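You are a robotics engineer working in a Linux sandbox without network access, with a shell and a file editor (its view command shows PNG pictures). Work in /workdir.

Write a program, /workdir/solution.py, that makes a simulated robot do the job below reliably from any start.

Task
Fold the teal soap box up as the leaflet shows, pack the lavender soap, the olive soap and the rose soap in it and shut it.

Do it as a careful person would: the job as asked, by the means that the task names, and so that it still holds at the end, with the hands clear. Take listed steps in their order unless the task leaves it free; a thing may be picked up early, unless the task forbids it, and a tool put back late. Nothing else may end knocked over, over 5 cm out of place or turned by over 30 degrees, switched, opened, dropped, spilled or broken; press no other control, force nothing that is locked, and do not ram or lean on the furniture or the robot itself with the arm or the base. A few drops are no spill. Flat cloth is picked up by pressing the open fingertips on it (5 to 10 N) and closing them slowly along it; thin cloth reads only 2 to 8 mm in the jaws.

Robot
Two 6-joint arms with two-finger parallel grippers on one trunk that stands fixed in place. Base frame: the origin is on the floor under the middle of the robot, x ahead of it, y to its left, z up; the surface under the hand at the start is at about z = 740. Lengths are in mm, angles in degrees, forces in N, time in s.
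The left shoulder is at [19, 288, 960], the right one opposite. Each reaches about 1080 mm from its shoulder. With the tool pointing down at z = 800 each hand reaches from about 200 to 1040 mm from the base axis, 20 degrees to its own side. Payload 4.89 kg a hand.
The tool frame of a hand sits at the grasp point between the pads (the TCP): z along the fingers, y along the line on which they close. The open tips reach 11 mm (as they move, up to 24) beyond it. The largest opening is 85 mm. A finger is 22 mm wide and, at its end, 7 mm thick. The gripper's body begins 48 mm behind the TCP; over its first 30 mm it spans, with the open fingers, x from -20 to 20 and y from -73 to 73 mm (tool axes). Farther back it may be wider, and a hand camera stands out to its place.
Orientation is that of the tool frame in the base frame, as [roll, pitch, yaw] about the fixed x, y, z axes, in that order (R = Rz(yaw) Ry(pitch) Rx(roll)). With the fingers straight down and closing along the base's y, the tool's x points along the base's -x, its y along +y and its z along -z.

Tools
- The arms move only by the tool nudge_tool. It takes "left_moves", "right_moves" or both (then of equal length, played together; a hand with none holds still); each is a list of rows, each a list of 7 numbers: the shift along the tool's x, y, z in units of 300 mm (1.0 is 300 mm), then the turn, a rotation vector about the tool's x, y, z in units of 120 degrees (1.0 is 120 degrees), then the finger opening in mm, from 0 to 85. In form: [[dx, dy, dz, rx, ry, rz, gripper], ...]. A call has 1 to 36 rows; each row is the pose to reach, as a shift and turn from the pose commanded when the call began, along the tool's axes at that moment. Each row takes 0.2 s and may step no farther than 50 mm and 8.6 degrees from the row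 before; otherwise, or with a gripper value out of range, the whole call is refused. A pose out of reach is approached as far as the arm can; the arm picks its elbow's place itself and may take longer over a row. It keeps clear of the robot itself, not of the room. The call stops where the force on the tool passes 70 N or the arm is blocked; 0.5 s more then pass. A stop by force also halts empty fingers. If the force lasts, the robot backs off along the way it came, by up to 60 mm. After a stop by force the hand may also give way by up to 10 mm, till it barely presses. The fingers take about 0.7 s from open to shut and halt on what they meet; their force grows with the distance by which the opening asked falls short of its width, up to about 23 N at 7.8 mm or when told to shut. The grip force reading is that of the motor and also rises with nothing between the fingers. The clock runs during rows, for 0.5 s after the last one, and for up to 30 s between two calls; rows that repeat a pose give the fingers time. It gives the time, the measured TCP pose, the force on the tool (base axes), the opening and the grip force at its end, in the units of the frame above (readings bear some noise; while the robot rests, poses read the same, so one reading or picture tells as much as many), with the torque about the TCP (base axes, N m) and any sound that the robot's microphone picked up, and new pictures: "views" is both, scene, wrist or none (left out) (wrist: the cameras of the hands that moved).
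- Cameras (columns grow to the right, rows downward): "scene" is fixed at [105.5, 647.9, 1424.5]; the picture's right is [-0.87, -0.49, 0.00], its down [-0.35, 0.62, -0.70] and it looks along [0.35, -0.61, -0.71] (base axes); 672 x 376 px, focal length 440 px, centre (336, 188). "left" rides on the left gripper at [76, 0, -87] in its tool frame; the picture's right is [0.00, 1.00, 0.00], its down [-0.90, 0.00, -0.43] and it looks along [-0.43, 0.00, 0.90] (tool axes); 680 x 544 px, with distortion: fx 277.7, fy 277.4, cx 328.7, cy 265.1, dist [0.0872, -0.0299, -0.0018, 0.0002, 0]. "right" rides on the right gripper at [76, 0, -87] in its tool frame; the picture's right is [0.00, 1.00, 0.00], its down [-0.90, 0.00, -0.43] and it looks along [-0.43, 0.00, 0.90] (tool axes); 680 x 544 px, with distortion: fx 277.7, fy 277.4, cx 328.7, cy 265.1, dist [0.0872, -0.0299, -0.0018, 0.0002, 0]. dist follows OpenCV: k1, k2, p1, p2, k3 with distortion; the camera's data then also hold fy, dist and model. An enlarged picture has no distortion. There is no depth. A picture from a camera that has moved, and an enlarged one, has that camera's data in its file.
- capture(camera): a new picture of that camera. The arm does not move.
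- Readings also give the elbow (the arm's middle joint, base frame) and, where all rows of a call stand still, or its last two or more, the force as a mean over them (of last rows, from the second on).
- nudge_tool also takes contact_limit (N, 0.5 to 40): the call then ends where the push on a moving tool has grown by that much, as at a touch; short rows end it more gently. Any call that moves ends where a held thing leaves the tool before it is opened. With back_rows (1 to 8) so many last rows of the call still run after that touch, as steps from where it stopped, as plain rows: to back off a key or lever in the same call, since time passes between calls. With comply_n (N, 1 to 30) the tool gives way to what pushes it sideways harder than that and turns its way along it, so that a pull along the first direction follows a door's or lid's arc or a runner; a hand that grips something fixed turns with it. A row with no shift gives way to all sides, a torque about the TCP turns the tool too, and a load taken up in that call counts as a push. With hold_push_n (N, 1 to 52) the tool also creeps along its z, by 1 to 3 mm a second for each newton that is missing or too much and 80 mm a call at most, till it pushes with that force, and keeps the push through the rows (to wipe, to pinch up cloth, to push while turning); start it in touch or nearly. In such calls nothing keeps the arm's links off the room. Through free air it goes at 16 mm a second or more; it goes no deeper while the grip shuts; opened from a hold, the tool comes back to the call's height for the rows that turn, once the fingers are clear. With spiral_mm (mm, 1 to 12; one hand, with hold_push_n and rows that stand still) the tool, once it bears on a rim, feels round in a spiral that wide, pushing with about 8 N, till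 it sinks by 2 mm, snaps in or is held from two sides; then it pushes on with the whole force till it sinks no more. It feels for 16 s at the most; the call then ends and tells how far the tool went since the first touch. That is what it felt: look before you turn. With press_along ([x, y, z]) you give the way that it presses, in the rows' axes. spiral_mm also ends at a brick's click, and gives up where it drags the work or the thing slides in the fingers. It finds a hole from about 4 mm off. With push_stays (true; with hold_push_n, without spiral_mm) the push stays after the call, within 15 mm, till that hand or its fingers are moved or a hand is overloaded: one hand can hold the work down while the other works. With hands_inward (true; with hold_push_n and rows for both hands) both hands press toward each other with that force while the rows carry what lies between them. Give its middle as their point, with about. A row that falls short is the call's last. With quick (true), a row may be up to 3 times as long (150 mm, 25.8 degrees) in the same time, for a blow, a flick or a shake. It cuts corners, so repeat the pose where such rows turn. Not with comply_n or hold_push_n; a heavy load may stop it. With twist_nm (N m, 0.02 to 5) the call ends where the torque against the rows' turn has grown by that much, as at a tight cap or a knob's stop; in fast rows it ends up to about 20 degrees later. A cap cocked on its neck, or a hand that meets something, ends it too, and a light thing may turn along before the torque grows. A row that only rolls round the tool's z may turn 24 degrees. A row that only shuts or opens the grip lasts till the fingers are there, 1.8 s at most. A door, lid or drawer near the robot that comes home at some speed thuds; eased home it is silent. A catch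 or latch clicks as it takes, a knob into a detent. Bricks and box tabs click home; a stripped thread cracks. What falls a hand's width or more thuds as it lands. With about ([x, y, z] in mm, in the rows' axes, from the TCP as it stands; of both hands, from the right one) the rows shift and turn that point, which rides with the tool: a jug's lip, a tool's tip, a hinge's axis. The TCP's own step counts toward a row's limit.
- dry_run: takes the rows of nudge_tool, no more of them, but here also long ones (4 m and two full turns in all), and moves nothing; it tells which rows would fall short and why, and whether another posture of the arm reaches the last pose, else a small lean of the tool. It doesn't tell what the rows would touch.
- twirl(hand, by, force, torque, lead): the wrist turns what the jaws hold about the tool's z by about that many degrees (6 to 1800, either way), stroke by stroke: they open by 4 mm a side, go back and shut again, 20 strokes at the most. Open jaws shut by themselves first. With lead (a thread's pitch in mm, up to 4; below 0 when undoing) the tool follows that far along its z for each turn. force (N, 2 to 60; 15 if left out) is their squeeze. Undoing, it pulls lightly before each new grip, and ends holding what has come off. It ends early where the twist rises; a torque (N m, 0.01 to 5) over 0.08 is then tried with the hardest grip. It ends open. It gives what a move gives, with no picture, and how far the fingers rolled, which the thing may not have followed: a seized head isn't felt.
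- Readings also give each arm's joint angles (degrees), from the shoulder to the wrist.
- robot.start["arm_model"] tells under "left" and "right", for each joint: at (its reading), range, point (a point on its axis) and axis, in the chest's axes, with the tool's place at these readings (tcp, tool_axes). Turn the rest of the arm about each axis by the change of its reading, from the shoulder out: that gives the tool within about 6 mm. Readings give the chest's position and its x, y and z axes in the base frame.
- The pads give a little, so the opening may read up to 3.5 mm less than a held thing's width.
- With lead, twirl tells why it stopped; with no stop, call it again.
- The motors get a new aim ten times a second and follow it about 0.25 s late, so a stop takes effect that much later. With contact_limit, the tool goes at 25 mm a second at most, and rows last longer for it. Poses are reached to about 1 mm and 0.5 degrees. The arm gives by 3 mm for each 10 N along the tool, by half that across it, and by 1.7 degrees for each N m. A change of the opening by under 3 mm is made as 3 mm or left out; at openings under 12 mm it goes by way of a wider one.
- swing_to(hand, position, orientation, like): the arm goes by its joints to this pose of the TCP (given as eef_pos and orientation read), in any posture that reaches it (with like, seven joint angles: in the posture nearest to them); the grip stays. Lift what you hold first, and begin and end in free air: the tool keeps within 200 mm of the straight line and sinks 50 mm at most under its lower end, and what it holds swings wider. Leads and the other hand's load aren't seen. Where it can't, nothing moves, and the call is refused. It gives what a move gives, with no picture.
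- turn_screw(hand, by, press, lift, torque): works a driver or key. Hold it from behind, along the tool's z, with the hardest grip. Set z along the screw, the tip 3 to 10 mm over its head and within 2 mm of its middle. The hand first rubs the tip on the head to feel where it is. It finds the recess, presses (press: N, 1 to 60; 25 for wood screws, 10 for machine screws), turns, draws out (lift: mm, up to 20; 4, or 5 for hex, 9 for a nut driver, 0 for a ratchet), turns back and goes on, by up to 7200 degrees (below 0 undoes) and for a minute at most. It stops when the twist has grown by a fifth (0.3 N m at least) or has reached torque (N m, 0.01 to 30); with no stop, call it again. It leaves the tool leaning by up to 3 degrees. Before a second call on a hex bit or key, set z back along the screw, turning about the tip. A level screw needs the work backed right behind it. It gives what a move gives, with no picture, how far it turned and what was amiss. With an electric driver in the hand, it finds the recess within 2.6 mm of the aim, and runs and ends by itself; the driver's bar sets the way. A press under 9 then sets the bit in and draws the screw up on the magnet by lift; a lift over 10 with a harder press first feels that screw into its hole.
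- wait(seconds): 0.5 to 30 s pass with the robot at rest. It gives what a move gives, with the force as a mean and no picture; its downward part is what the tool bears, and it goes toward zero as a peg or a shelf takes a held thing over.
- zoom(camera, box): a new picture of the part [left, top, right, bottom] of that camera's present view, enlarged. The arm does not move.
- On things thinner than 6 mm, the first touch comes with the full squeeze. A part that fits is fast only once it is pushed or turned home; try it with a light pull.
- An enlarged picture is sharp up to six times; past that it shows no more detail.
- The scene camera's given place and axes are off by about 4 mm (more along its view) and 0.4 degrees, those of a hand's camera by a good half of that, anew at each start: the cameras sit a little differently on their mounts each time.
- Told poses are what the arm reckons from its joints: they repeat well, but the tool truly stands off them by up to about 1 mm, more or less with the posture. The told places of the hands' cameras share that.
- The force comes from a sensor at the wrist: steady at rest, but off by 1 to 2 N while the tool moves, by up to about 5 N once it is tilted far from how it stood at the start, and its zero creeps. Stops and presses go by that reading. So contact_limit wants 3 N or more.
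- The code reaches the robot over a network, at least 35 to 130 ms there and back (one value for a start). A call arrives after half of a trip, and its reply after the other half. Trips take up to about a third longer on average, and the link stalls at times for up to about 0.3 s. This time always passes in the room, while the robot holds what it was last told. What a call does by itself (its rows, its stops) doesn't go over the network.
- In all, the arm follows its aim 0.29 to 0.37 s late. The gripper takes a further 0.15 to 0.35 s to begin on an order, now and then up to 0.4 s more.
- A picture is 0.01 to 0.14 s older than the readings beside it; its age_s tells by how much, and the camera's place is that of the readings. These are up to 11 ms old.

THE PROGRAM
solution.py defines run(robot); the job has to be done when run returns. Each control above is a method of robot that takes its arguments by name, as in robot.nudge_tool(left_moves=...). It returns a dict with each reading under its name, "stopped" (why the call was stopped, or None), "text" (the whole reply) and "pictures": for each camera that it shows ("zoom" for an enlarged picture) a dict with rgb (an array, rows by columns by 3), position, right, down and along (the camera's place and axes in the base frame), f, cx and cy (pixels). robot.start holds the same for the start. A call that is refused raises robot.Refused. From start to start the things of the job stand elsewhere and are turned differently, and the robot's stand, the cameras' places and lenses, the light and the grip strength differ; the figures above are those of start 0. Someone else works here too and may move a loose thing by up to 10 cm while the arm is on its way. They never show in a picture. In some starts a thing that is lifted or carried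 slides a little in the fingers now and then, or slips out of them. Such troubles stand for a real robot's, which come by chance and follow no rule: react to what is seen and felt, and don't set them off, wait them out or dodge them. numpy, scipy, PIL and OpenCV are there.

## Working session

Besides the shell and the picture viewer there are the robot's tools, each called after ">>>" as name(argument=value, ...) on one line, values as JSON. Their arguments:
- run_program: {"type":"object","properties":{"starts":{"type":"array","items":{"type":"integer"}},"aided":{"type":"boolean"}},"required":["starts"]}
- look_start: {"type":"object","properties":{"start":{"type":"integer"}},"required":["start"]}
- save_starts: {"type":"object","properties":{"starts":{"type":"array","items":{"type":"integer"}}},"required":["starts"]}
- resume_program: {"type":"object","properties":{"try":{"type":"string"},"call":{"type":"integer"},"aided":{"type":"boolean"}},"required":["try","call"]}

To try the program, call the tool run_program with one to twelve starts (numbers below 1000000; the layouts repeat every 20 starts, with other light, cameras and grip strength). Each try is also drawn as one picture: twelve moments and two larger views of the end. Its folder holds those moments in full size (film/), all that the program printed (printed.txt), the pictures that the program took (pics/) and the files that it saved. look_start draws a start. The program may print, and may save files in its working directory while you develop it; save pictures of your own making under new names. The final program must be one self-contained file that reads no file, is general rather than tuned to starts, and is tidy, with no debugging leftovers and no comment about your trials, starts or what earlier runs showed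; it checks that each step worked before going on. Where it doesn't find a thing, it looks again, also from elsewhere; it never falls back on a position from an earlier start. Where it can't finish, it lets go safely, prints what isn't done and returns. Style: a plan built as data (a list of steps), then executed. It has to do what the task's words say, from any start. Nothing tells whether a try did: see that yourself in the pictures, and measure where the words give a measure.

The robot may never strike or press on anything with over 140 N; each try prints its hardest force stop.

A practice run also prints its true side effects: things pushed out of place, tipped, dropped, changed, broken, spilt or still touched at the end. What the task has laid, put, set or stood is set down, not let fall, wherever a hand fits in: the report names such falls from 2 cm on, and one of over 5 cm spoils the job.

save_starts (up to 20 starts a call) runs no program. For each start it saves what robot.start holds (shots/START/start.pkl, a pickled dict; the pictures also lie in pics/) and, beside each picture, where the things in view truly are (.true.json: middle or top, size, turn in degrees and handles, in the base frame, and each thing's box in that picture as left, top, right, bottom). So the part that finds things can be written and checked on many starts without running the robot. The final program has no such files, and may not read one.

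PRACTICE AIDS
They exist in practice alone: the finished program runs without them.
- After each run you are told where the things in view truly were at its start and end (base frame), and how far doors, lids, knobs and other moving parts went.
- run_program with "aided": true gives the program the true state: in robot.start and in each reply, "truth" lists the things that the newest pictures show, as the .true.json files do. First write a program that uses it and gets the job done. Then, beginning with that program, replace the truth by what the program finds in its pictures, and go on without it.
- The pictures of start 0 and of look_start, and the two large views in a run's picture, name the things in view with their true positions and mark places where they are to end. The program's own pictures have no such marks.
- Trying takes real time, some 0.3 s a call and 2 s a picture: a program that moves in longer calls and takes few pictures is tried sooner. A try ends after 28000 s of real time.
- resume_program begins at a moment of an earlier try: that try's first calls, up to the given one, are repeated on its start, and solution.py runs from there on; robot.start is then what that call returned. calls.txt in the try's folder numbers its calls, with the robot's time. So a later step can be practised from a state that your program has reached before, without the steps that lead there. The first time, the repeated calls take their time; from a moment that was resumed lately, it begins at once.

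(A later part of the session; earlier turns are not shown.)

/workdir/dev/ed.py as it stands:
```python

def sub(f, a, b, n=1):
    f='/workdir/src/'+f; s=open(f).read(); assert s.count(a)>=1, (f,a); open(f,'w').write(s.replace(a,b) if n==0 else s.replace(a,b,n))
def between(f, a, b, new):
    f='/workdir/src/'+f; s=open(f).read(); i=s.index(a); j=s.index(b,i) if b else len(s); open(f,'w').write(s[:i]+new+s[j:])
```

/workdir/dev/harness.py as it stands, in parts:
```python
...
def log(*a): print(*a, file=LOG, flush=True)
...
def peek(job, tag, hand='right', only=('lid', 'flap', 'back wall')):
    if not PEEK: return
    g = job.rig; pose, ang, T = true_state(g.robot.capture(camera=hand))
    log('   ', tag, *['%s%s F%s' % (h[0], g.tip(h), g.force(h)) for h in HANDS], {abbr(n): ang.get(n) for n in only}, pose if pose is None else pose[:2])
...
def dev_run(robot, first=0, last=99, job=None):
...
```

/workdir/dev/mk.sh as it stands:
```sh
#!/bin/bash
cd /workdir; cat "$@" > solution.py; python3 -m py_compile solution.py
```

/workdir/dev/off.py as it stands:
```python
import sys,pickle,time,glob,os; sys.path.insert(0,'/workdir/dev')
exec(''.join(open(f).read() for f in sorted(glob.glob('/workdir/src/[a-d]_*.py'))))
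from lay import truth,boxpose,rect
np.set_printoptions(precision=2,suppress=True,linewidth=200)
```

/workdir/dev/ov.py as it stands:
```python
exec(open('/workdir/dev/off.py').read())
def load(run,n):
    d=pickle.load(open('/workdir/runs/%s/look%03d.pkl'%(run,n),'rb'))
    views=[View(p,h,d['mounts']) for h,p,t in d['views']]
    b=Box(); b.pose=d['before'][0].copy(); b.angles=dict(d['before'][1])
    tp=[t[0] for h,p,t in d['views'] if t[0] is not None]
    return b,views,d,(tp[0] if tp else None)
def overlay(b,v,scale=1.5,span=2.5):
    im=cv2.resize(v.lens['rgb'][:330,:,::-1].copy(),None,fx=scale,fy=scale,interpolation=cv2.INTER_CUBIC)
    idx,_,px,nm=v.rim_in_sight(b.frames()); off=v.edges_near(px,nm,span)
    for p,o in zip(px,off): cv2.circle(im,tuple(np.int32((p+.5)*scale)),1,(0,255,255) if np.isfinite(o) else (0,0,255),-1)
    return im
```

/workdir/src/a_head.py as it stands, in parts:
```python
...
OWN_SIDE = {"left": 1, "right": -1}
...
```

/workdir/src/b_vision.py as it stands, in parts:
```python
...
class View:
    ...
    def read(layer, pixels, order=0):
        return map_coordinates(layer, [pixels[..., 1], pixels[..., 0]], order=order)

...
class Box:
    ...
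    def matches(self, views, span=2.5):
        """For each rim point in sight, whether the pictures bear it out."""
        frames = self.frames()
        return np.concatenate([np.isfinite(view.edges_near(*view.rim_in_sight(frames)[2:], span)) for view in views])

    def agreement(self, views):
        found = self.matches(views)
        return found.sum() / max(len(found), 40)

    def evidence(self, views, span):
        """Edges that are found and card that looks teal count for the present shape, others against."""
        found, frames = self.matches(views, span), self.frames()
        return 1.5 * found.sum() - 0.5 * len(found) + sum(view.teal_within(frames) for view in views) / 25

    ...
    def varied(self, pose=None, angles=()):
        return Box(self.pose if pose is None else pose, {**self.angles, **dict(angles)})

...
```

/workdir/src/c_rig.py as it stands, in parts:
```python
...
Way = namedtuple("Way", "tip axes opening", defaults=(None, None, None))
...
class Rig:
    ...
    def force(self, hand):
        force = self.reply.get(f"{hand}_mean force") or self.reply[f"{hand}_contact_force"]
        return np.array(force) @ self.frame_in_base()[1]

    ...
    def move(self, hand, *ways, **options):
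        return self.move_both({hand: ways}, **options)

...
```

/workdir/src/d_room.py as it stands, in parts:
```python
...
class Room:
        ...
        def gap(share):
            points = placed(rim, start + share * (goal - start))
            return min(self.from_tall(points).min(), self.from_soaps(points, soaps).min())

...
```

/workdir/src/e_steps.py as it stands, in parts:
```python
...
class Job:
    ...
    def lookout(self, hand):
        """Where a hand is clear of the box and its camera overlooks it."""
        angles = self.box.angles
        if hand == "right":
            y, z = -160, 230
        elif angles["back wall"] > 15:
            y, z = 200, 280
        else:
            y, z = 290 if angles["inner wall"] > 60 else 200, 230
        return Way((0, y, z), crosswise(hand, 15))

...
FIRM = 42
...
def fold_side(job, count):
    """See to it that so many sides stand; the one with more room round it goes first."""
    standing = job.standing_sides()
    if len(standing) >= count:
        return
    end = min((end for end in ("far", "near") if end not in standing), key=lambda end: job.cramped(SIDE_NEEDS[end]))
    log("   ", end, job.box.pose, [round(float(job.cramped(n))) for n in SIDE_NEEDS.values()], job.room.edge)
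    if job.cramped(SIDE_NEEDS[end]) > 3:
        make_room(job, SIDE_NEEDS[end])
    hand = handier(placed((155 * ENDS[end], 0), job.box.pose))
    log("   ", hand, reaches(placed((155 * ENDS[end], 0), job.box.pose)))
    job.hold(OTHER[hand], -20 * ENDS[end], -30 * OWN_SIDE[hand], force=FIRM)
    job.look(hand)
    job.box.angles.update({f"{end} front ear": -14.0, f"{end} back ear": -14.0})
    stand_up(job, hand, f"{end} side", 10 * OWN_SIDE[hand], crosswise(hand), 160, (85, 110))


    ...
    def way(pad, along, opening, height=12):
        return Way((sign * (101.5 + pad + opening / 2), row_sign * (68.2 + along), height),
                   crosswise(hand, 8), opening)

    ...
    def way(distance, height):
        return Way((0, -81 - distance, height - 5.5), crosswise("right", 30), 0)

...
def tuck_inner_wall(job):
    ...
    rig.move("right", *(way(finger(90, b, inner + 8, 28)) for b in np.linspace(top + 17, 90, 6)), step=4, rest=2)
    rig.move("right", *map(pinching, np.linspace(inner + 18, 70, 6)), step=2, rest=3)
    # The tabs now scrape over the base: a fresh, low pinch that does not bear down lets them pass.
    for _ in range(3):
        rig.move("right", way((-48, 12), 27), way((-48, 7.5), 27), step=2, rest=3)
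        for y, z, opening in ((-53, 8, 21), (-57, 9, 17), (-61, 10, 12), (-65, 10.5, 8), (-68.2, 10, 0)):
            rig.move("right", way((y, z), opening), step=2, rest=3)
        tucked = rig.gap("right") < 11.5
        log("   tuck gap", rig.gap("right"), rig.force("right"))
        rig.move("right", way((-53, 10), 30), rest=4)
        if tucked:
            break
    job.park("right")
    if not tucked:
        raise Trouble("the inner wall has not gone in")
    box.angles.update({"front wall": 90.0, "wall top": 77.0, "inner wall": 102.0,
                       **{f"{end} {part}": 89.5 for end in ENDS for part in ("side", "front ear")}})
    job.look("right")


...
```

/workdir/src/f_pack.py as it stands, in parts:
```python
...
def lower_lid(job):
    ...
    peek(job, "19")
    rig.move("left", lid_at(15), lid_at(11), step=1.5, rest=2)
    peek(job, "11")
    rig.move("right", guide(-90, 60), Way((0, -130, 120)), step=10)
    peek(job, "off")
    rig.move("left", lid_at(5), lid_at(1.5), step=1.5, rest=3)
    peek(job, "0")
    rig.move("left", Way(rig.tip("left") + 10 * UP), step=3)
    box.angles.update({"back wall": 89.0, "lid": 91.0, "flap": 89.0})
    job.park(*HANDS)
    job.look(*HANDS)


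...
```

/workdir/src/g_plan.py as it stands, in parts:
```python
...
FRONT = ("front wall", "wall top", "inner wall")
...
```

```bash
cd /workdir; cat > /tmp/v.py <<'E'
import pickle,glob,re,os
for d in sorted(glob.glob('runs/0[34]*')):
    out=[]
    for f in sorted(glob.glob(d+'/look*.pkl')):
        try: k=pickle.load(open(f,'rb'))
        except Exception as e: continue
        t=k['truth']; b=k['before'][1]
        if k['crease']=='front wall' or b['wall top']==77.0 : out.append((t.get('front wall'),t.get('wall top'),t.get('inner wall')))
    if out: print(d,out[:4])
E
python3 /tmp/v.py; for r in 0 22 26 30 31 38; do echo == $r; sed -n '/^8 raise_front/,/^10 /p;/^20 shut/,$p' runs/040_start$r/log.txt | cut -c1-170; done
```

```text
runs/031_start13 [(51.6, 25.9, 5.5)]
runs/031_start15 [(49.6, 26.2, 4.6)]
runs/034_start15 [(50.4, 27.0, 1.5), (89.5, 77.5, 101.3)]
runs/034_start3 [(51.6, 26.3, 4.9), (89.4, 80.3, 98.7)]
runs/035_start0 [(51.5, 26.0, 5.1), (89.5, 78.9, 100.0)]
runs/035_start17 [(50.8, 26.2, 4.7), (89.5, 78.6, 100.3)]
runs/036_start21 [(0.0, -0.0, 0.0), (0.0, -0.0, 0.0), (0.0, -0.0, 0.0), (0.0, -0.0, 0.0)]
runs/036_start22 [(0.0, -0.0, 0.0), (0.0, -0.0, 0.0), (0.0, -0.0, 0.0), (51.1, 26.3, 4.8)]
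runs/036_start30 [(0.0, -0.0, 0.0), (0.0, -0.0, 0.0), (0.0, -0.0, 0.0), (0.0, -0.0, 0.0)]
runs/036_start35 [(0.0, -0.0, 0.0), (0.0, -0.0, 0.0), (0.0, -0.0, 0.0), (0.0, -0.0, 0.0)]
runs/040_start0 [(51.6, 26.3, 4.8), (89.5, 79.0, 100.0)]
runs/040_start22 [(51.6, 26.0, 5.5), (89.5, 79.4, 99.5)]
runs/040_start26 [(50.3, 26.6, 5.7), (89.5, 79.4, 99.5)]
runs/040_start30 [(51.7, 25.4, 6.7), (89.5, 78.7, 100.2)]
runs/040_start31 [(51.7, 27.1, 4.5), (89.5, 78.8, 100.1)]
runs/040_start33 [(49.4, 9.4, 25.8), (52.3, 29.4, 74.4), (52.4, 31.2, 74.8), (52.4, 31.7, 74.8)]
runs/040_start38 [(51.5, 25.7, 6.4), (89.5, 78.3, 100.6)]
== 0
8 raise_front_wall t323.5
   edge 4.8 floor -0.1 z 0.1 aim 0.8 [ -1.8 -12.9   4.1]
   arc [ -0.5 -10.3  10.3]
  L27 0.90 FW=52/51.6 
9 tuck_inner_wall t398.3
   tuck gap 9.2 [ 1.5  0.5 -0.8]
  L29 0.87 e[2.1 1.8 0.1] 
10 click_tabs t451.6
20 shut t879.1
    45 l[-0.9 24.5 97.7] F[0.4 1.  1.8] r[  0.3 -61.3  54.6] F[-2.3 -2.2 18.8] {'lid': 42.5, 'flap': 45.5, 'bw': 90.6} [454. -48.]
    27 l[-0.4 14.1 82. ] F[0.2 0.4 2.6] r[   0.  -116.    80.3] F[-0.6 -0.5 -0.1] {'lid': 59.9, 'flap': 45.5, 'bw': 90.6} [454. -48.]
    tuck l[-0.2 15.5 84.5] F[-1.   5.4 10.8] r[ -0.1 -71.5  58.5] F[-0.3 -6.  -0.5] {'lid': 56.3, 'flap': 94.0, 'bw': 90.6} [454. -48.]
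    19 l[-0.2 11.6 74.6] F[0.6 2.1 5.7] r[ -0.1 -71.5  49.2] F[-0.3 -3.1 -0.3] {'lid': 68.8, 'flap': 102.4, 'bw': 89.7} [454. -48.]
    11 l[-0.3  9.7 67.4] F[-0.3  2.3  6.2] r[ -0.4 -71.4  48.9] F[-0.3 -3.2 -1.6] {'lid': 77.2, 'flap': 102.2, 'bw': 89.3} [454. -48.]
    off l[-0.1  9.3 66.8] F[0.8 2.3 3.8] r[   0.6 -129.6  120.3] F[-0.7 -0.3 -0.4] {'lid': 77.7, 'flap': 96.0, 'bw': 89.7} [454. -48.]
    0 l[-0.3  8.1 56.6] F[0.4 0.8 2.7] r[   0.6 -129.5  120.2] F[-0.7 -0.2 -0.6] {'lid': 89.4, 'flap': 90.1, 'bw': 88.7} [454. -48.]
    pressed l[  0.2 201.4 280.7] F[-0.1  0.1 -0.1] r[  0.2 -44.1  46.6] F[-0.3 -0.9  1.5] {'lid': 93.4, 'flap': 86.1, 'bw': None} [454. -48.]
  L78 0.93 lid=88/93.4 
done t959.5
end {'iw': 91.0, 'lid': 93.4, 'wt': 88.0, 'flap': 86.1, 'fw': 89.8, 'FW': 89.3, 'ffe': 89.6, 'bw': 44.9, 'fbe': 90.5, 'nw': 90.0, 'nfe': 89.6, 'ns': 90.4, 'fs': 89.8, 'nb
== 22
8 raise_front_wall t319.9
  L25 0.91 e[2.  1.4 0.1] 
   edge 4.6 floor 0.7 z 0.8 aim -0.6 [  0.4 -14.8   6.4]
   arc [ -0.1 -10.7  11.2]
  L27 0.92 FW=53/51.6 
9 tuck_inner_wall t394.9
   tuck gap 9.4 [ 1.7  1.9 -1.2]
  L29 0.88 e[2.1 1.5 0. ] 
10 click_tabs t445.2
20 shut t901.5
    45 l[-0.2 24.1 96.7] F[3.6 2.4 4.4] r[ -0.1 -60.7  55. ] F[-3.6 -2.9 20.4] {'lid': 43.8, 'flap': 45.4, 'bw': 90.6} [597. 180.]
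    27 l[ 0.2 12.9 80. ] F[3.3 0.6 5.8] r[   0.2 -115.5   79.8] F[ 0.3 -0.4  0.3] {'lid': 62.1, 'flap': 45.4, 'bw': 90.6} [597. 179.]
    tuck l[ 0.1 14.8 82.3] F[ 0.1  5.1 11.5] r[  0.3 -71.5  58.6] F[ 0.7 -4.9  0.3] {'lid': 59.5, 'flap': 97.6, 'bw': 90.2} [597. 179.]
    19 l[ 0.1 11.7 74.1] F[2.  3.1 8.6] r[ -0.2 -70.7  49.7] F[ 0.3 -2.8  0.3] {'lid': 69.4, 'flap': 104.4, 'bw': 89.7} [597. 179.]
    11 l[ 0.2 10.1 67.1] F[-0.1  6.  12. ] r[ -0.2 -71.1  49. ] F[-0.3 -5.1  0.2] {'lid': 77.5, 'flap': 103.2, 'bw': 89.1} [597. 179.]
    off l[ 0.3  8.9 65.5] F[2.  2.5 6.5] r[   0.3 -129.7  120.1] F[-0.   0.2 -0.2] {'lid': 78.5, 'flap': 96.5, 'bw': 90.2} [597. 179.]
    0 l[ 0.5  7.8 55.4] F[1.9 1.3 5.3] r[   0.2 -129.8  119.6] F[-0.2  0.3 -0.1] {'lid': 90.4, 'flap': 89.6, 'bw': 89.5} [597. 179.]
  L81 0.93 e[1.9 0.2 0.2] 
    pressed l[ -0.1 200.9 279.7] F[1.2 0.9 1.3] r[  0.2 -44.   46.3] F[0. 0. 2.] {'lid': 94.0, 'flap': 85.6, 'bw': None} [597. 179.]
  L83 0.94 e[2.1 0.4 0.2] lid=88/94.0 
done t979.5
end {'iw': 90.9, 'wt': 88.2, 'lid': 94.0, 'flap': 85.6, 'FW': 89.3, 'fw': 91.1, 'ffe': 89.6, 'bw': 45.3, 'fbe': 91.3, 'nw': 89.7, 'nfe': 89.6, 'nbe': 91.7, 'ns': 89.8, 'f
== 26
8 raise_front_wall t313.4
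   edge 3.0 floor 0.2 z -0.2 aim -1.1 [  0.8 -14.7   7.9]
   arc [-0.2 -9.4 11.3]
  L27 0.91 FW=51/50.3 
9 tuck_inner_wall t390.4
  L28 0.79 
   tuck gap 9.1 [ 1.2  2.2 -1. ]
10 click_tabs t441.5
20 shut t875.0
    45 l[ 0.8 24.  96.7] F[ 0.6 -0.5  3.4] r[  0.3 -60.9  54.5] F[-3.6 -0.3 19.7] {'lid': 43.8, 'flap': 45.2, 'bw': 90.6} [532.  41.]
    27 l[ 0.4 13.4 80.5] F[-1.  -1.1  4.8] r[  -0.2 -116.3   81. ] F[0.2 0.5 1. ] {'lid': 61.8, 'flap': 45.2, 'bw': 90.6} [532.  41.]
    tuck l[ 0.5 15.4 83.9] F[-2.5  5.  13.9] r[ -0.4 -72.5  58.5] F[ 1.  -6.1  0.5] {'lid': 57.5, 'flap': 92.4, 'bw': 90.6} [532.  41.]
    19 l[ 0.7 11.2 74.2] F[-1.8  1.3  9.1] r[ -0.2 -72.   49.5] F[-0.2 -2.7  0.6] {'lid': 68.8, 'flap': 101.2, 'bw': 90.3} [532.  41.]
    11 l[ 0.9  9.7 66.6] F[-2.2  1.   8.5] r[ -0.1 -72.2  49.5] F[ 0.1 -3.   0.1] {'lid': 77.5, 'flap': 100.0, 'bw': 89.9} [532.  41.]
    off l[ 0.9  9.5 65.7] F[-1.3 -0.1  6. ] r[   0.2 -130.2  120. ] F[0.4 0.6 0.9] {'lid': 78.6, 'flap': 96.1, 'bw': 89.9} [532.  41.]
    0 l[ 1.   7.8 56.5] F[-1.   0.1  5. ] r[   0.1 -130.1  119.9] F[0.5 0.8 0.9] {'lid': 88.3, 'flap': 91.6, 'bw': 90.0} [532.  41.]
    pressed l[  0.5 200.2 280.9] F[-0.3 -1.   0.7] r[  0.3 -44.5  47.1] F[ 0.3 -0.3  2.5] {'lid': 93.1, 'flap': 86.4, 'bw': None} [532.  41.]
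  L78 0.94 lid=88/93.2 
done t954.1
end {'iw': 91.4, 'wt': 87.7, 'lid': 93.2, 'flap': 86.3, 'FW': 89.3, 'fw': 90.7, 'ffe': 89.6, 'bw': 45.3, 'fbe': 92.1, 'nw': 90.1, 'nfe': 89.6, 'fs': 89.8, 'ns': 89.6, 'nb
== 30
8 raise_front_wall t321.6
  L25 0.92 e[0.6 2.8 0.1] 
   edge 6.6 floor -0.6 z -0.5 aim 2.5 [ -2.8 -13.    3.8]
   arc [ -2.6 -11.   10.2]
  L27 0.91 FW=53/51.7 
9 tuck_inner_wall t395.2
   tuck gap 9.2 [ 0.9 -6.6 -0.8]
  L29 0.86 e[1.4 2.7 0.2] 
10 click_tabs t450.1
20 shut t861.0
  L72 0.86 e[1.2 2.7 0.3] 
    45 l[ 0.6 23.8 96.6] F[ 0.2 -0.2  3.7] r[  0.4 -60.8  54.1] F[-2.9  1.8 20.7] {'lid': 43.1, 'flap': 45.2, 'bw': 90.6} [429. -67.]
    27 l[ 0.9 12.  80.6] F[-0.  -0.2  4.5] r[   0.5 -115.6   80.3] F[-0.7 -0.6 -0.3] {'lid': 61.5, 'flap': 45.2, 'bw': 90.6} [429. -67.]
    tuck l[ 1.  13.8 83.1] F[-1.9  5.  11.3] r[ -0.5 -71.2  58.6] F[ 0.6 -5.1 -0.4] {'lid': 58.1, 'flap': 100.2, 'bw': 90.6} [429. -67.]
    19 l[ 0.9 10.4 75.2] F[-0.9  2.5  9.2] r[ -0.5 -71.   50. ] F[-0.3 -4.6  0.2] {'lid': 67.7, 'flap': 106.4, 'bw': 90.2} [429. -67.]
    11 l[ 1.   9.1 69. ] F[-2.9  6.4 15. ] r[ -0.4 -72.1  48.7] F[-0.5 -7.3  0.1] {'lid': 74.7, 'flap': 104.9, 'bw': 89.6} [429. -67.]
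    off l[ 0.9  8.2 65. ] F[0.1 1.  5.2] r[   0.5 -129.   121. ] F[ 0.3 -0.   0.2] {'lid': 79.6, 'flap': 95.6, 'bw': 89.5} [429. -67.]
    0 l[ 1.2  6.8 55.7] F[-0.5  0.5  5.1] r[   0.4 -128.9  120.8] F[0.3 0.  0.2] {'lid': 90.3, 'flap': 89.5, 'bw': 88.9} [429. -67.]
  L74 0.93 e[0.5 1.8 0.3] 
    pressed l[ -0.9 200.3 280. ] F[ 0.5 -0.2  0.2] r[ -0.3 -44.2  47. ] F[-1.1 -1.   1.6] {'lid': 93.0, 'flap': 86.5, 'bw': 87.2} [429. -67.]
  L76 0.93 lid=87/93.0 
TROUBLE the lid does not stay shut
  L80 0.95 lid82/93 flap26/86
    pressed l[  0.1 200.5 280.2] F[-0.3 -0.3  0.7] r[  0.4 -45.   46.5] F[-0.7 -0.6  1.8] {'lid': 93.1, 'flap': 86.4, 'bw': 87.2} [429. -67.]
  L82 0.95 lid=81/93.2 flap26/86
TROUBLE the lid does not stay shut
  L86 0.95 e[0.7 1.7 0.2] lid82/93 flap25/86
    pressed l[  0.5 200.2 280.2] F[0.1 0.6 0.5] r[  0.  -44.6  46.4] F[-1.4 -0.2  0.9] {'lid': 93.2, 'flap': 86.4, 'bw': 87.2} [429. -67.]
  L88 0.95 lid=81/93.2 flap26/86
TROUBLE the lid does not stay shut
  L92 0.95 e[0.7 1.9 0.2] lid81/93 flap26/86
    pressed l[ -0.5 199.5 279.9] F[0.2 0.1 1.2] r[ -0.6 -43.3  47.2] F[ 0.1 -0.  -0.6] {'lid': 93.2, 'flap': 86.4, 'bw': 87.2} [429. -67.]
  L94 0.95 e[0.6 1.9 0.2] lid=81/93.2 flap26/86
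TROUBLE the lid does not stay shut
end {'iw': 91.0, 'lid': 93.2, 'wt': 88.1, 'flap': 86.4, 'FW': 89.3, 'fw': 90.4, 'ffe': 89.6, 'bw': 87.2, 'fbe': 89.7, 'nw': 89.8, 'nfe': 89.6, 'fs': 89.2, 'ns': 89.3, 'nb
== 31
8 raise_front_wall t318.9
   edge 4.3 floor 0.1 z 0.1 aim 0.4 [ -1.6 -14.1   3.3]
   arc [-2.8 -9.5 10.8]
  L27 0.93 FW=52/51.7 
9 tuck_inner_wall t393.9
   tuck gap 9.1 [-0.  -0.4 -0.9]
10 click_tabs t445.4
20 shut t884.8
    45 l[ 1.6 23.3 96.6] F[1.8 0.1 1.4] r[ -0.5 -59.8  54.5] F[-5.1 -2.4 20.1] {'lid': 44.4, 'flap': 45.6, 'bw': 90.6} [407. 376.]
    27 l[ 1.4 12.6 80.3] F[ 0.4 -0.2  2.3] r[  -0.4 -116.3   79.8] F[-0.9  0.5  0.4] {'lid': 62.4, 'flap': 45.6, 'bw': 90.6} [407. 375.]
    tuck l[ 2.  14.9 82.2] F[-0.1  2.7  8.7] r[ -0.3 -71.4  58.5] F[-0.4 -4.6 -0.1] {'lid': 60.7, 'flap': 96.5, 'bw': 89.7} [407. 375.]
    19 l[ 1.9 11.6 74.4] F[-0.3  0.9  5.5] r[ -0.  -70.9  49.4] F[-0.7 -2.6  1. ] {'lid': 70.2, 'flap': 101.9, 'bw': 89.2} [407. 375.]
    11 l[ 2.   9.4 66.8] F[-0.4  1.9  6.2] r[  0.  -71.2  49. ] F[-0.6 -3.3  0.3] {'lid': 78.6, 'flap': 101.4, 'bw': 89.1} [407. 375.]
    off l[ 2.   8.8 66.2] F[-0.1  1.2  4.1] r[   0.  -130.2  120. ] F[-1.3  0.7  0. ] {'lid': 78.9, 'flap': 95.6, 'bw': 89.4} [407. 375.]
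    0 l[ 1.7  6.9 55.8] F[ 1.6 -0.4  2.8] r[  -0.1 -130.1  120.1] F[-1.2  0.6 -0.1] {'lid': 90.7, 'flap': 89.1, 'bw': 88.8} [407. 375.]
    pressed l[  0.  200.4 281.1] F[ 0.1 -0.  -0.6] r[ -0.3 -43.6  46.8] F[-0.3 -0.   2.2] {'lid': 93.3, 'flap': 86.2, 'bw': 87.2} [407. 375.]
  L78 0.94 lid=88/93.3 
TROUBLE the lid does not stay shut
  L82 0.95 lid82/93 flap14/86
    pressed l[  0.5 200.  280.5] F[ 0.  -0.1 -0.3] r[ -0.8 -43.4  46.8] F[-0.7  0.3  1. ] {'lid': 93.3, 'flap': 86.2, 'bw': 87.2} [407. 375.]
  L84 0.94 lid=81/93.3 flap15/86
done t1003.4
end {'iw': 90.8, 'lid': 93.3, 'wt': 88.3, 'flap': 86.2, 'FW': 89.3, 'fw': 91.7, 'ffe': 89.6, 'bw': 87.2, 'fbe': 90.8, 'nw': 89.7, 'nfe': 89.6, 'fs': 89.9, 'nbe': 89.4, 'n
== 38
8 raise_front_wall t314.9
   edge 3.8 floor -0.2 z -0.3 aim 0.0 [ -0.  -13.2   5. ]
   arc [ -1.1 -10.2  10.3]
  L27 0.93 FW=52/51.5 
9 tuck_inner_wall t388.9
   tuck gap 9.1 [-0.1  2.7  0.7]
10 click_tabs t440.1
20 shut t864.8
    45 l[-0.1 23.8 96.8] F[0.9 1.8 2.8] r[  0.7 -62.2  52.6] F[-3.5 -3.6 19.7] {'lid': 44.9, 'flap': 46.5, 'bw': 90.6} [474. -30.]
    27 l[ 0.7 12.5 80.9] F[1.8 0.6 4.2] r[   0.9 -114.7   80.4] F[-0.7  0.6 -0.7] {'lid': 62.7, 'flap': 46.5, 'bw': 90.6} [474. -30.]
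    tuck l[ 0.6 14.2 83.2] F[0.3 6.1 8.8] r[  0.4 -71.2  58.2] F[-1.3 -4.5 -0.3] {'lid': 59.7, 'flap': 95.3, 'bw': 90.6} [474. -30.]
    19 l[ 0.6 10.2 74.8] F[1.  3.4 6.2] r[ -0.1 -70.4  49.9] F[-1.7 -2.5 -0.3] {'lid': 69.3, 'flap': 102.2, 'bw': 90.6} [474. -30.]
    11 l[ 0.3  8.8 66.7] F[0.  3.3 7.9] r[ -0.2 -70.8  49.7] F[-1.7 -3.2 -1.2] {'lid': 78.0, 'flap': 100.3, 'bw': 89.7} [474. -30.]
    off l[ 0.6  8.5 66.2] F[0.4 2.9 5.8] r[   0.2 -129.4  120.3] F[-0.9  0.  -0.5] {'lid': 78.8, 'flap': 96.0, 'bw': 89.8} [474. -30.]
    0 l[ 0.5  7.1 56.5] F[1.2 1.7 4.6] r[   0.2 -129.3  120. ] F[-0.7  0.1 -0.5] {'lid': 89.1, 'flap': 90.7, 'bw': 89.5} [474. -30.]
  L76 0.93 e[ 1.3 -2.   0.2] 
    pressed l[  0.5 200.9 280.2] F[ 0.4 -0.2  0.7] r[  0.3 -43.7  46.4] F[-1.8  0.6  1.1] {'lid': 93.4, 'flap': 86.1, 'bw': None} [474. -30.]
  L78 0.93 e[ 1.5 -2.2  0.2] lid=89/93.5 
done t944.0
end {'iw': 91.0, 'lid': 93.5, 'wt': 88.1, 'flap': 86.1, 'fw': 90.4, 'FW': 89.3, 'ffe': 89.6, 'bw': 45.3, 'fbe': 91.7, 'nw': 90.3, 'nfe': 89.6, 'ns': 89.5, 'fs': 89.3, 'nb
```

```bash
cd /workdir
cat > /tmp/o.py <<'E'
exec(open('/workdir/dev/ov.py').read())
b,views,d,tp=load('040_start30',76)
print(b.pose,tp,{k:round(float(v),1) for k,v in b.angles.items()}); print(d['truth'])
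t=b.varied(tp,{**{k:v for k,v in d['truth'].items()}})
ims=[overlay(t,v,2.0)[60:560,250:1100] for v in views]
cv2.imwrite('/tmp/o.png',np.vstack(ims))
for lid in (60,70,80,84,87,90,93,96):
    x=t.varied(angles={'lid':lid,'flap':179.5-lid}); print(lid,round(x.evidence(views,2),1),round(x.agreement(views),2),len(x.matches(views)))
E
python3 /tmp/o.py
```

```text
[429.54 -65.18   0.84] [429.   -67.     0.57] {'front wall': 87.4, 'wall top': 86.9, 'inner wall': 92.0, 'back wall': 86.8, 'lid': 88.4, 'flap': 89.0, 'near side': 89.7, 'near front ear': 89.5, 'near back ear': 94.0, 'near wing': 91.1, 'far side': 89.7, 'far front ear': 89.5, 'far back ear': 90.9, 'far wing': 91.9}
{'inner wall': 91.0, 'lid': 93.0, 'wall top': 88.1, 'flap': 86.5, 'front wall': 89.3, 'far wing': 90.4, 'far front ear': 89.6, 'back wall': 87.2, 'far back ear': 90.2, 'near wing': 89.8, 'near front ear': 89.6, 'far side': 89.2, 'near side': 89.3, 'near back ear': 89.3}
60 964.7 0.72 428
70 958.2 0.67 467
80 1059.1 0.79 486
84 1132.0 0.87 485
87 1171.6 0.9 492
90 1182.1 0.91 495
93 1135.6 0.89 498
96 1086.1 0.88 408
```

View /tmp/o.png

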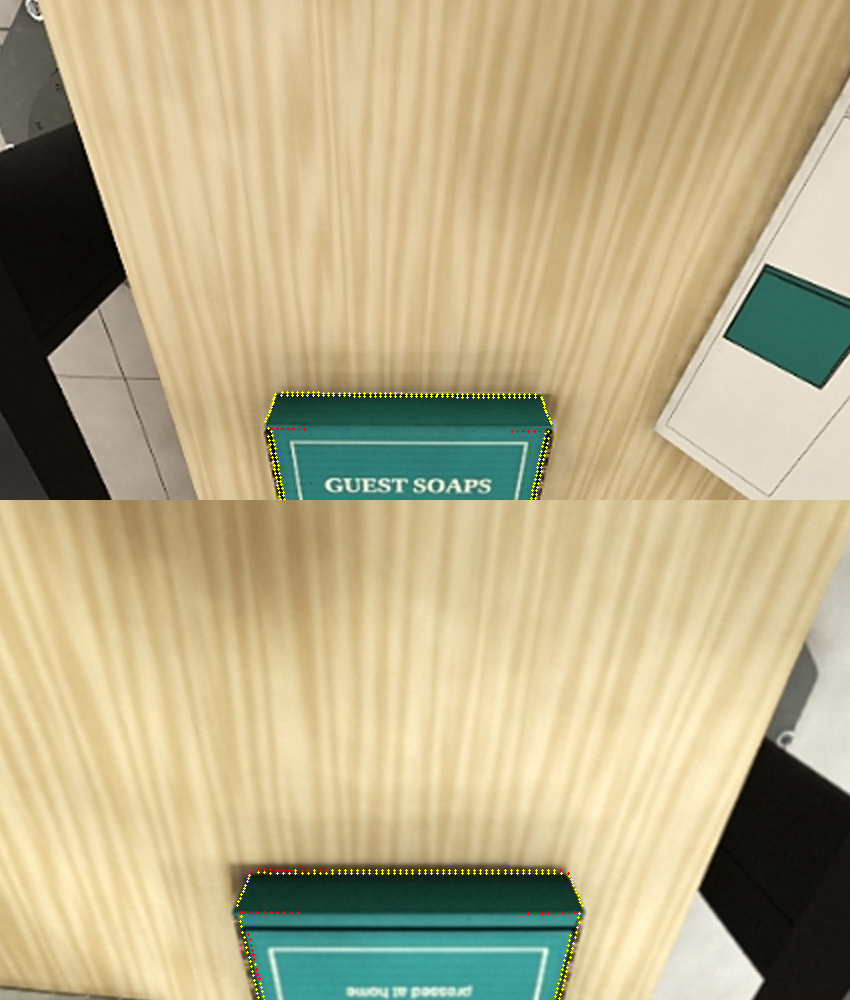

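```bash
cd /workdir; cp -r src src_040; cat > dev/res.py <<'E'
#!/usr/bin/env python3
# dev/res.py RUNDIR STEP LAST [RUNDIR STEP LAST ...] -> writes dev/_state.py (with run()), prints the calls to resume from
import sys,base64,zlib,re
a=sys.argv[1:]; S={}
for run,step,last in zip(a[::3],map(int,a[1::3]),map(int,a[2::3])):
    d='/workdir/runs/'+run
    t=[float(m.group(1)) for l in open(d+'/log.txt') for m in [re.match(r'(?:%d .*|done) t([\d.]+)'%step,l)] if m][0]
    S[t]=(step,last,base64.b64encode(zlib.compress(open(d+'/state%02d.pkl'%step,'rb').read())).decode())
    calls=[l.split() for l in open(d+'/calls.txt') if l[0].isdigit()]
    print(run,t,[ (c[0],c[1],c[3]) for c in calls if abs(float(c[1])-t)<1.2])
open('/workdir/dev/_state.py','w').write('STATES=%r\n'%S+'''
def pick(robot):
    global SAVED
    first, last, SAVED = STATES[min(STATES, key=lambda t: abs(t - robot.start["clock"]))]
    return first, last
def run(robot): dev_run(robot, *pick(robot))
''')
E
cat > /tmp/e.py <<'E'
exec(open('/workdir/dev/ed.py').read())
sub('e_steps.py','''        elif angles["back wall"] > 15:
''','''        elif angles["back wall"] > 15 and angles["lid"] < 70:
''')
sub('e_steps.py','''        log("   tuck gap", rig.gap("right"), rig.force("right"))
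''','''        log("   tuck gap", rig.gap("right"), rig.force("right"))
        if tucked:
            peek(job, "pinched", only=FRONT)
            for z in (8, 6, 4, 2, 0, -2):
                rig.move("right", way((-68.2, z), 0), step=2, rest=3)
                peek(job, "drag%d" % z, only=FRONT)
                if rig.force("right")[2] > 40: break
            rig.move("right", Way(opening=16), rest=3)
''')
sub('e_steps.py','''-30 * OWN_SIDE[hand], force=FIRM)''','''-30 * OWN_SIDE[hand], lean=36 if (hand, end) == ("right", "near") else 25, force=FIRM)''')
sub('f_pack.py','{"back wall": 89.0, "lid": 91.0, "flap": 89.0}','{"back wall": 87.5, "lid": 92.5, "flap": 87.0}')
E
python3 /tmp/e.py; dev/res.py 040_start33 9 10 040_start35 3 7; dev/mk.sh src/*.py dev/harness.py dev/_state.py
```

```text
040_start33 406.9 [('154', '406.9', 'nudge_tool'), ('155', '406.9', 'capture'), ('156', '407.0', 'capture')]
040_start35 101.5 [('44', '101.5', 'nudge_tool'), ('45', '101.6', 'capture'), ('46', '101.7', 'capture')]
```

>>> resume_program(try="040_start33", call=156, aided=true)

```text
start 33: the program ran to its end; ended at 688 s after 144 calls; force stops 0; side effects: wr gift box is still touched; picture: runs/041_start33/film.png
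truly, at the start (base frame, mm): teal soap box middle [361.0, 157.0, 741.0], turned -19.0 degrees; lavender soap middle [344.0, -122.0, 749.0], turned 81.0 degrees; teal soap box inside top [361.0, 159.0, 743.0], turned -19.0 degrees; olive soap middle [328.0, -266.0, 749.0], turned -106.0 degrees; rose soap middle [539.0, -142.0, 749.0], turned 172.0 degrees; teal soap box right back ear middle [509.0, 204.0, 741.0], turned to 0.0 degrees (shut 90.0, open 0.0); teal soap box right lid wing middle [530.0, 295.0, 741.0], turned to 0.0 degrees (shut 90.0, open 0.0); teal soap box back wall middle [392.0, 246.0, 741.0], turned to -0.0 degrees (shut 90.0, open 0.0); box leaflet middle [724.0, 51.0, 873.0], turned -88.0 degrees; teal soap box right side middle [478.0, 116.0, 741.0], turned to 0.0 degrees (shut 90.0, open 0.0); teal soap box lid middle [422.0, 330.0, 741.0], turned to 0.0 degrees (shut 90.0, open 0.0); teal soap box lid flap middle [450.0, 410.0, 741.0], turned to 0.0 degrees (shut 90.0, open 0.0); teal soap box right front ear middle [446.0, 25.0, 741.0], turned to -0.0 degrees (shut 90.0, open 0.0); teal soap box left lid wing middle [316.0, 371.0, 741.0], turned to 0.0 degrees (shut 90.0, open 0.0); teal soap box left back ear middle [275.0, 287.0, 741.0], turned to 0.0 degrees (shut 90.0, open 0.0); teal soap box front wall middle [329.0, 68.0, 741.0], turned to -0.0 degrees (shut 90.0, open 0.0)
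truly, at the end (base frame, mm): teal soap box middle [390.0, 114.0, 741.0], turned -32.0 degrees; lavender soap middle [344.0, -122.0, 749.0], turned 81.0 degrees; teal soap box inside top [391.0, 115.0, 743.0], turned -32.0 degrees; rose soap middle [539.0, -142.0, 749.0], turned 172.0 degrees; teal soap box back wall middle [440.0, 194.0, 742.0], turned to 0.0 degrees (shut 90.0, open 0.0); teal soap box right back ear middle [491.0, 131.0, 765.0], turned to 91.9 degrees (shut 90.0, open 0.0); teal soap box left back ear middle [360.0, 211.0, 765.0], turned to 92.1 degrees (shut 90.0, open 0.0); teal soap box right side middle [478.0, 60.0, 764.0], turned to 87.4 degrees (shut 90.0, open 0.0); teal soap box left side middle [303.0, 167.0, 764.0], turned to 87.4 degrees (shut 90.0, open 0.0); teal soap box lid middle [487.0, 270.0, 742.0], turned to -0.0 degrees (shut 90.0, open 0.0); teal soap box inner wall middle [349.0, 47.0, 791.0], turned to 74.5 degrees (shut 90.0, open 0.0); teal soap box front wall middle [346.0, 41.0, 760.0], turned to 52.6 degrees (shut 90.0, open 0.0); teal soap box right front ear middle [417.0, 16.0, 765.0], turned to 88.5 degrees (shut 90.0, open 0.0); teal soap box left front ear middle [291.0, 94.0, 765.0], turned to 88.5 degrees (shut 90.0, open 0.0); teal soap box wall top middle [339.0, 29.0, 781.0], turned to 34.2 degrees (shut 90.0, open 0.0); teal soap box right lid wing middle [585.0, 212.0, 742.0], turned to 0.0 degrees (shut 90.0, open 0.0)
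truly, parts that move: teal soap box right back ear turns from 90 (shut) to 0 (open) degrees: 0 at the start, -27.9 to 155.5 on the way, 91.9 at the end; teal soap box right lid wing turns from 90 (shut) to 0 (open) degrees: 0 at the start, 0 to 0 on the way, 0 at the end; teal soap box back wall turns from 90 (shut) to 0 (open) degrees: -0 at the start, -0.2 to 2.5 on the way, 0 at the end; teal soap box right side turns from 90 (shut) to 0 (open) degrees: 0 at the start, 0 to 146.5 on the way, 87.4 at the end; teal soap box lid turns from 90 (shut) to 0 (open) degrees: 0 at the start, -0.1 to 0.1 on the way, -0 at the end; teal soap box lid flap turns from 90 (shut) to 0 (open) degrees: 0 at the start, 0 to 0 on the way, 0 at the end; teal soap box right front ear turns from 90 (shut) to 0 (open) degrees: -0 at the start, -27.9 to 153.5 on the way, 88.5 at the end; teal soap box left lid wing turns from 90 (shut) to 0 (open) degrees: 0 at the start, 0 to 0 on the way, 0 at the end
tuck the inner wall in over the ears: the box does not look as expected
tuck the inner wall in over the ears: the box does not look as expected
tuck the inner wall in over the ears: the box does not look as expected
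tuck the inner wall in over the ears: the box does not look as expected
```

>>> resume_program(try="040_start35", call=46, aided=true)

```text
start 35: the program ran to its end; ended at 318 s after 75 calls; force stops 0; side effects: wr gift box is still touched; picture: runs/042_start35/film.png
truly, at the start (base frame, mm): teal soap box middle [475.0, 259.0, 741.0], turned 15.0 degrees; lavender soap middle [327.0, -66.0, 749.0], turned 169.0 degrees; teal soap box inside top [475.0, 260.0, 743.0], turned 15.0 degrees; olive soap middle [365.0, -239.0, 749.0], turned -33.0 degrees; rose soap middle [440.0, 19.0, 749.0], turned 112.0 degrees; teal soap box right lid wing middle [538.0, 468.0, 741.0], turned to 0.0 degrees (shut 90.0, open 0.0); teal soap box right back ear middle [571.0, 381.0, 741.0], turned to 0.0 degrees (shut 90.0, open 0.0); teal soap box lid middle [429.0, 436.0, 741.0], turned to 0.0 degrees (shut 90.0, open 0.0); teal soap box back wall middle [451.0, 350.0, 741.0], turned to -0.0 degrees (shut 90.0, open 0.0); teal soap box right side middle [595.0, 290.0, 741.0], turned to 0.0 degrees (shut 90.0, open 0.0); teal soap box lid flap middle [407.0, 518.0, 741.0], turned to 0.0 degrees (shut 90.0, open 0.0); teal soap box right front ear middle [620.0, 196.0, 741.0], turned to -0.0 degrees (shut 90.0, open 0.0); teal soap box left lid wing middle [318.0, 410.0, 741.0], turned to 0.0 degrees (shut 90.0, open 0.0); teal soap box left back ear middle [332.0, 318.0, 741.0], turned to 0.0 degrees (shut 90.0, open 0.0); teal soap box front wall middle [499.0, 167.0, 741.0], turned to -0.0 degrees (shut 90.0, open 0.0); teal soap box left side middle [355.0, 227.0, 741.0], turned to 0.0 degrees (shut 90.0, open 0.0)
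truly, at the end (base frame, mm): teal soap box middle [501.0, 290.0, 741.0], turned -21.0 degrees; lavender soap middle [327.0, -66.0, 749.0], turned 169.0 degrees; teal soap box inside top [502.0, 291.0, 743.0], turned -21.0 degrees; olive soap middle [365.0, -239.0, 749.0], turned -33.0 degrees; rose soap middle [440.0, 19.0, 749.0], turned 112.0 degrees; teal soap box right back ear middle [598.0, 325.0, 766.0], turned to 91.0 degrees (shut 90.0, open 0.0); teal soap box back wall middle [535.0, 377.0, 741.0], turned to 0.0 degrees (shut 90.0, open 0.0); teal soap box right side middle [597.0, 252.0, 764.0], turned to 85.6 degrees (shut 90.0, open 0.0); teal soap box left back ear middle [453.0, 381.0, 766.0], turned to 90.5 degrees (shut 90.0, open 0.0); teal soap box right front ear middle [546.0, 199.0, 766.0], turned to 89.8 degrees (shut 90.0, open 0.0); teal soap box left side middle [404.0, 327.0, 764.0], turned to 84.4 degrees (shut 90.0, open 0.0); teal soap box front wall middle [467.0, 202.0, 742.0], turned to 0.0 degrees (shut 90.0, open 0.0); teal soap box left front ear middle [406.0, 253.0, 767.0], turned to 89.9 degrees (shut 90.0, open 0.0); teal soap box lid middle [567.0, 461.0, 742.0], turned to -0.0 degrees (shut 90.0, open 0.0); teal soap box wall top middle [458.0, 177.0, 742.0], turned to -0.0 degrees (shut 90.0, open 0.0); teal soap box right lid wing middle [674.0, 422.0, 742.0], turned to 0.0 degrees (shut 90.0, open 0.0)
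truly, parts that move: teal soap box right lid wing turns from 90 (shut) to 0 (open) degrees: 0 at the start, 0 to 0 on the way, 0 at the end; teal soap box right back ear turns from 90 (shut) to 0 (open) degrees: 0 at the start, -29.5 to 154.6 on the way, 91 at the end; teal soap box lid turns from 90 (shut) to 0 (open) degrees: 0 at the start, 0 to 0.1 on the way, -0 at the end; teal soap box back wall turns from 90 (shut) to 0 (open) degrees: -0 at the start, -0.1 to -0 on the way, 0 at the end; teal soap box right side turns from 90 (shut) to 0 (open) degrees: 0 at the start, 0 to 147 on the way, 85.6 at the end; teal soap box lid flap turns from 90 (shut) to 0 (open) degrees: 0 at the start, 0 to 0 on the way, -0 at the end; teal soap box right front ear turns from 90 (shut) to 0 (open) degrees: -0 at the start, -29.6 to 153.2 on the way, 89.8 at the end; teal soap box left lid wing turns from 90 (shut) to 0 (open) degrees: 0 at the start, 0 to 0.1 on the way, 0.1 at the end
```

```bash
cd /workdir; for d in runs/04[12]*; do echo == $d; cut -c1-230 $d/log.txt; done
```

```text
== runs/041_start33
9 tuck_inner_wall t407.0
  L1 0.96 wt27/9 iw4/26
   tuck gap 9.9 [-0.2  8.2 -1.2]
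    pinched l[ 0.5 45.3  8.6] F[ 1.4 -5.  26.5] r[  0.2 -67.4   7.4] F[-0.2  8.2 -1.2] {'FW': 90.6, 'wt': 57.3, 'iw': 121.4} [389. 112.]
    drag8 l[ 0.5 45.1  8.4] F[ 1.2 -4.9 27.2] r[  0.3 -67.6   5.7] F[ 2.2  6.4 -0.2] {'FW': 90.6, 'wt': 58.1, 'iw': 120.9} [389. 112.]
    drag6 l[ 0.4 45.   8.2] F[ 1.3 -4.6 26.4] r[  0.  -68.    4.4] F[ 2.2  6.1 -0.3] {'FW': 90.6, 'wt': 58.6, 'iw': 120.7} [388. 112.]
    drag4 l[ 0.2 45.3  8.3] F[ 0.6 -6.1 26.7] r[  0.  -67.8   3.6] F[ 1.2  2.9 -0.2] {'FW': 90.6, 'wt': 59.0, 'iw': 120.3} [388. 112.]
    drag2 l[ 0.2 45.3  8.2] F[ 0.4 -6.2 26.9] r[  0. -68.   3.] F[ 1.7  4.  -0.1] {'FW': 90.6, 'wt': 59.1, 'iw': 120.2} [388. 112.]
    drag0 l[ 0.2 45.3  8.2] F[ 0.5 -6.  26.6] r[  0. -68.   3.] F[1.5 2.8 3.2] {'FW': 90.6, 'wt': 59.2, 'iw': 120.2} [388. 112.]
    drag-2 l[ 0.2 45.3  8.2] F[ 0.6 -5.8 26.5] r[ -0.  -67.9   3. ] F[1.3 1.2 8.4] {'FW': 90.6, 'wt': 59.2, 'iw': 120.1} [388. 112.]
  L2 0.50 FW90/52 wt77/33 iw102/74
TROUBLE the box does not look as expected
  L5 1.00 e[ 0.5 -2.3  0.2] wt95/33 iw-3/74
   tuck gap 9.2 [-0.   7.8 -0.8]
    pinched l[-0.6 46.7  8.4] F[ 1.3 -5.6 27.7] r[  0.1 -66.7   8.7] F[-0.   7.8 -0.8] {'FW': 90.6, 'wt': 58.7, 'iw': 120.7} [389. 112.]
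    drag8 l[-0.5 46.7  8.3] F[ 1.5 -5.7 27.4] r[  0.2 -66.8   8.3] F[-0.3  6.6 -0.6] {'FW': 90.6, 'wt': 58.9, 'iw': 120.5} [389. 112.]
    drag6 l[-0.6 46.5  8.3] F[ 1.6 -5.5 27.2] r[  0.1 -66.8   8.3] F[-0.6  5.   2.7] {'FW': 90.6, 'wt': 58.9, 'iw': 120.4} [389. 112.]
    drag4 l[-0.6 46.5  8.4] F[ 1.8 -5.3 27. ] r[  0.1 -66.8   8.3] F[-0.8  3.6  7.5] {'FW': 90.6, 'wt': 59.0, 'iw': 120.3} [389. 112.]
    drag2 l[-0.6 46.6  8.4] F[ 1.8 -5.1 26.8] r[  0.1 -66.7   8.3] F[-1.1  1.9 12.9] {'FW': 90.6, 'wt': 59.3, 'iw': 120.1} [389. 112.]
    drag0 l[-0.5 46.7  8.4] F[ 2.  -4.9 26.6] r[  0.2 -66.7   8.2] F[-1.3  0.5 17.7] {'FW': 90.6, 'wt': 59.6, 'iw': 119.8} [389. 112.]
    drag-2 l[-0.5 46.7  8.4] F[ 2.1 -4.7 26.5] r[  0.2 -66.7   8.2] F[-1.5 -1.  22.8] {'FW': 90.5, 'wt': 60.0, 'iw': 119.4} [389. 112.]
  L6 0.54 e[-0.5 -2.3  0.2] FW90/52 wt77/34 iw102/74
TROUBLE the box does not look as expected
  L9 1.00 wt95/34 iw-3/74
   tuck gap 9.2 [-0.3  6.8 -0.7]
    pinched l[ 0.2 46.3  8.2] F[ 1.5 -5.5 27.4] r[  0.2 -67.3   8.5] F[-0.3  6.8 -0.7] {'FW': 90.6, 'wt': 58.5, 'iw': 120.9} [390. 113.]
    drag8 l[ 0.2 46.3  8.2] F[ 1.7 -5.3 27.1] r[  0.2 -67.3   8.5] F[-0.7  5.5  0.1] {'FW': 90.6, 'wt': 58.6, 'iw': 120.7} [390. 113.]
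    drag6 l[ 0.2 46.3  8.2] F[ 1.8 -5.2 27. ] r[  0.2 -67.3   8.5] F[-1.   4.   5.3] {'FW': 90.6, 'wt': 58.9, 'iw': 120.5} [390. 113.]
    drag4 l[ 0.2 46.4  8.2] F[ 1.8 -5.  26.8] r[  0.3 -67.2   8.4] F[-1.2  2.6 10.3] {'FW': 90.6, 'wt': 59.2, 'iw': 120.2} [390. 113.]
    drag2 l[ 0.2 46.4  8.2] F[ 1.9 -4.9 26.6] r[  0.3 -67.2   8.4] F[-1.4  1.  15.3] {'FW': 90.6, 'wt': 59.5, 'iw': 119.9} [390. 113.]
    drag0 l[ 0.2 46.4  8.2] F[ 2.  -4.7 26.4] r[  0.3 -67.2   8.3] F[-1.6 -0.4 20.4] {'FW': 90.6, 'wt': 59.9, 'iw': 119.5} [390. 113.]
    drag-2 l[ 0.2 46.4  8.2] F[ 2.1 -4.5 26.2] r[  0.3 -67.2   8.3] F[-1.8 -1.8 25.4] {'FW': 90.5, 'wt': 60.4, 'iw': 119.1} [390. 113.]
  L10 0.51 FW90/52 wt77/34 iw102/74
TROUBLE the box does not look as expected
  L13 0.99 e[ 0.1 -1.9  0.1] wt82/34 iw14/74
    force right [-1.3  8.9 33.5] [  1.  -54.6  30.2]
    force right [-3.1  1.1 47.2] [  0.9 -54.6  28.3]
    force right [-3.2  8.1 40.5] [  0.9 -55.5  25.8]
   tuck gap 9.2 [ 2.4  5.4 -0.8]
    pinched l[ 0.7 46.3  8.1] F[-0.7 -3.5 29.6] r[  0.4 -67.3   9.2] F[ 2.4  5.4 -0.8] {'FW': 90.6, 'wt': 58.4, 'iw': 120.9} [390. 114.]
    drag8 l[ 0.8 46.3  8.1] F[-0.6 -3.4 29.5] r[  0.4 -67.3   9.2] F[2.1 3.9 1. ] {'FW': 90.6, 'wt': 58.7, 'iw': 120.6} [390. 114.]
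    drag6 l[ 0.8 46.3  8.1] F[-0.4 -3.3 29.3] r[  0.4 -67.4   9.2] F[1.8 2.4 6.2] {'FW': 90.6, 'wt': 59.0, 'iw': 120.3} [390. 114.]
    drag4 l[ 0.8 46.3  8.1] F[-0.3 -3.2 29.1] r[  0.4 -67.3   9.2] F[ 1.6  0.9 11.2] {'FW': 90.6, 'wt': 59.4, 'iw': 120.0} [390. 114.]
    drag2 l[ 0.8 46.4  8.1] F[-0.2 -3.  28.9] r[  0.4 -67.3   9.1] F[ 1.4 -0.6 16.4] {'FW': 90.6, 'wt': 59.7, 'iw': 119.7} [390. 114.]
    drag0 l[ 0.8 46.4  8.1] F[-0.1 -2.9 28.7] r[  0.4 -67.2   9.1] F[ 1.2 -2.1 21.5] {'FW': 90.5, 'wt': 60.1, 'iw': 119.3} [390. 114.]
    drag-2 l[ 0.8 46.4  8.1] F[ 0.  -2.7 28.6] r[  0.4 -67.2   9. ] F[ 0.9 -3.5 26.6] {'FW': 90.5, 'wt': 60.6, 'iw': 118.9} [390. 114.]
  L14 0.53 e[ 0.1 -1.9  0.1] FW90/53 wt77/34 iw102/74
TROUBLE the box does not look as expected
end {'bw': 0.0, 'fbe': 91.9, 'nbe': 92.1, 'fs': 87.4, 'ns': 87.4, 'lid': -0.0, 'FW': 52.6, 'ffe': 88.5, 'nfe': 88.5, 'wt': 34.2, 'iw': 74.5, 'flap': 0.0, 'nw': 0.0, 'fw': 0.0}
== runs/042_start35
3 fold_side t101.7
    near [496.1 287.3 -20.6] [0, 0] 244.0
    right [301.3 815.4]
   edge 4.4 floor -0.3 z -0.5 aim -1.0 [-10.6  -0.6  -0.5]
   arc [-9.1 -3.1  5. ]
  L2 0.85 ns=87/85.7 
4 fold_ear t161.2
  L3 0.96 nbe=-11/-10.4 
  L4 0.96 nbe=95/90.5 
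5 fold_ear t204.7
  L5 0.95 fbe=-15/-13.6 
  L6 0.97 fbe=93/91.0 
6 fold_ear t239.6
  L7 0.88 ffe=-14/-13.6 
  L8 0.88 ffe=88/89.8 
7 fold_ear t283.4
  L9 0.90 nfe=-10/-10.4 
  L10 0.90 nfe=88/89.9 
done t318.2
end {'bw': 0.0, 'fs': 85.6, 'fbe': 91.0, 'FW': 0.0, 'lid': -0.0, 'ns': 84.4, 'nbe': 90.5, 'ffe': 89.8, 'wt': -0.0, 'fw': 0.0, 'iw': -0.0, 'nfe': 89.9, 'nw': 0.1}
```

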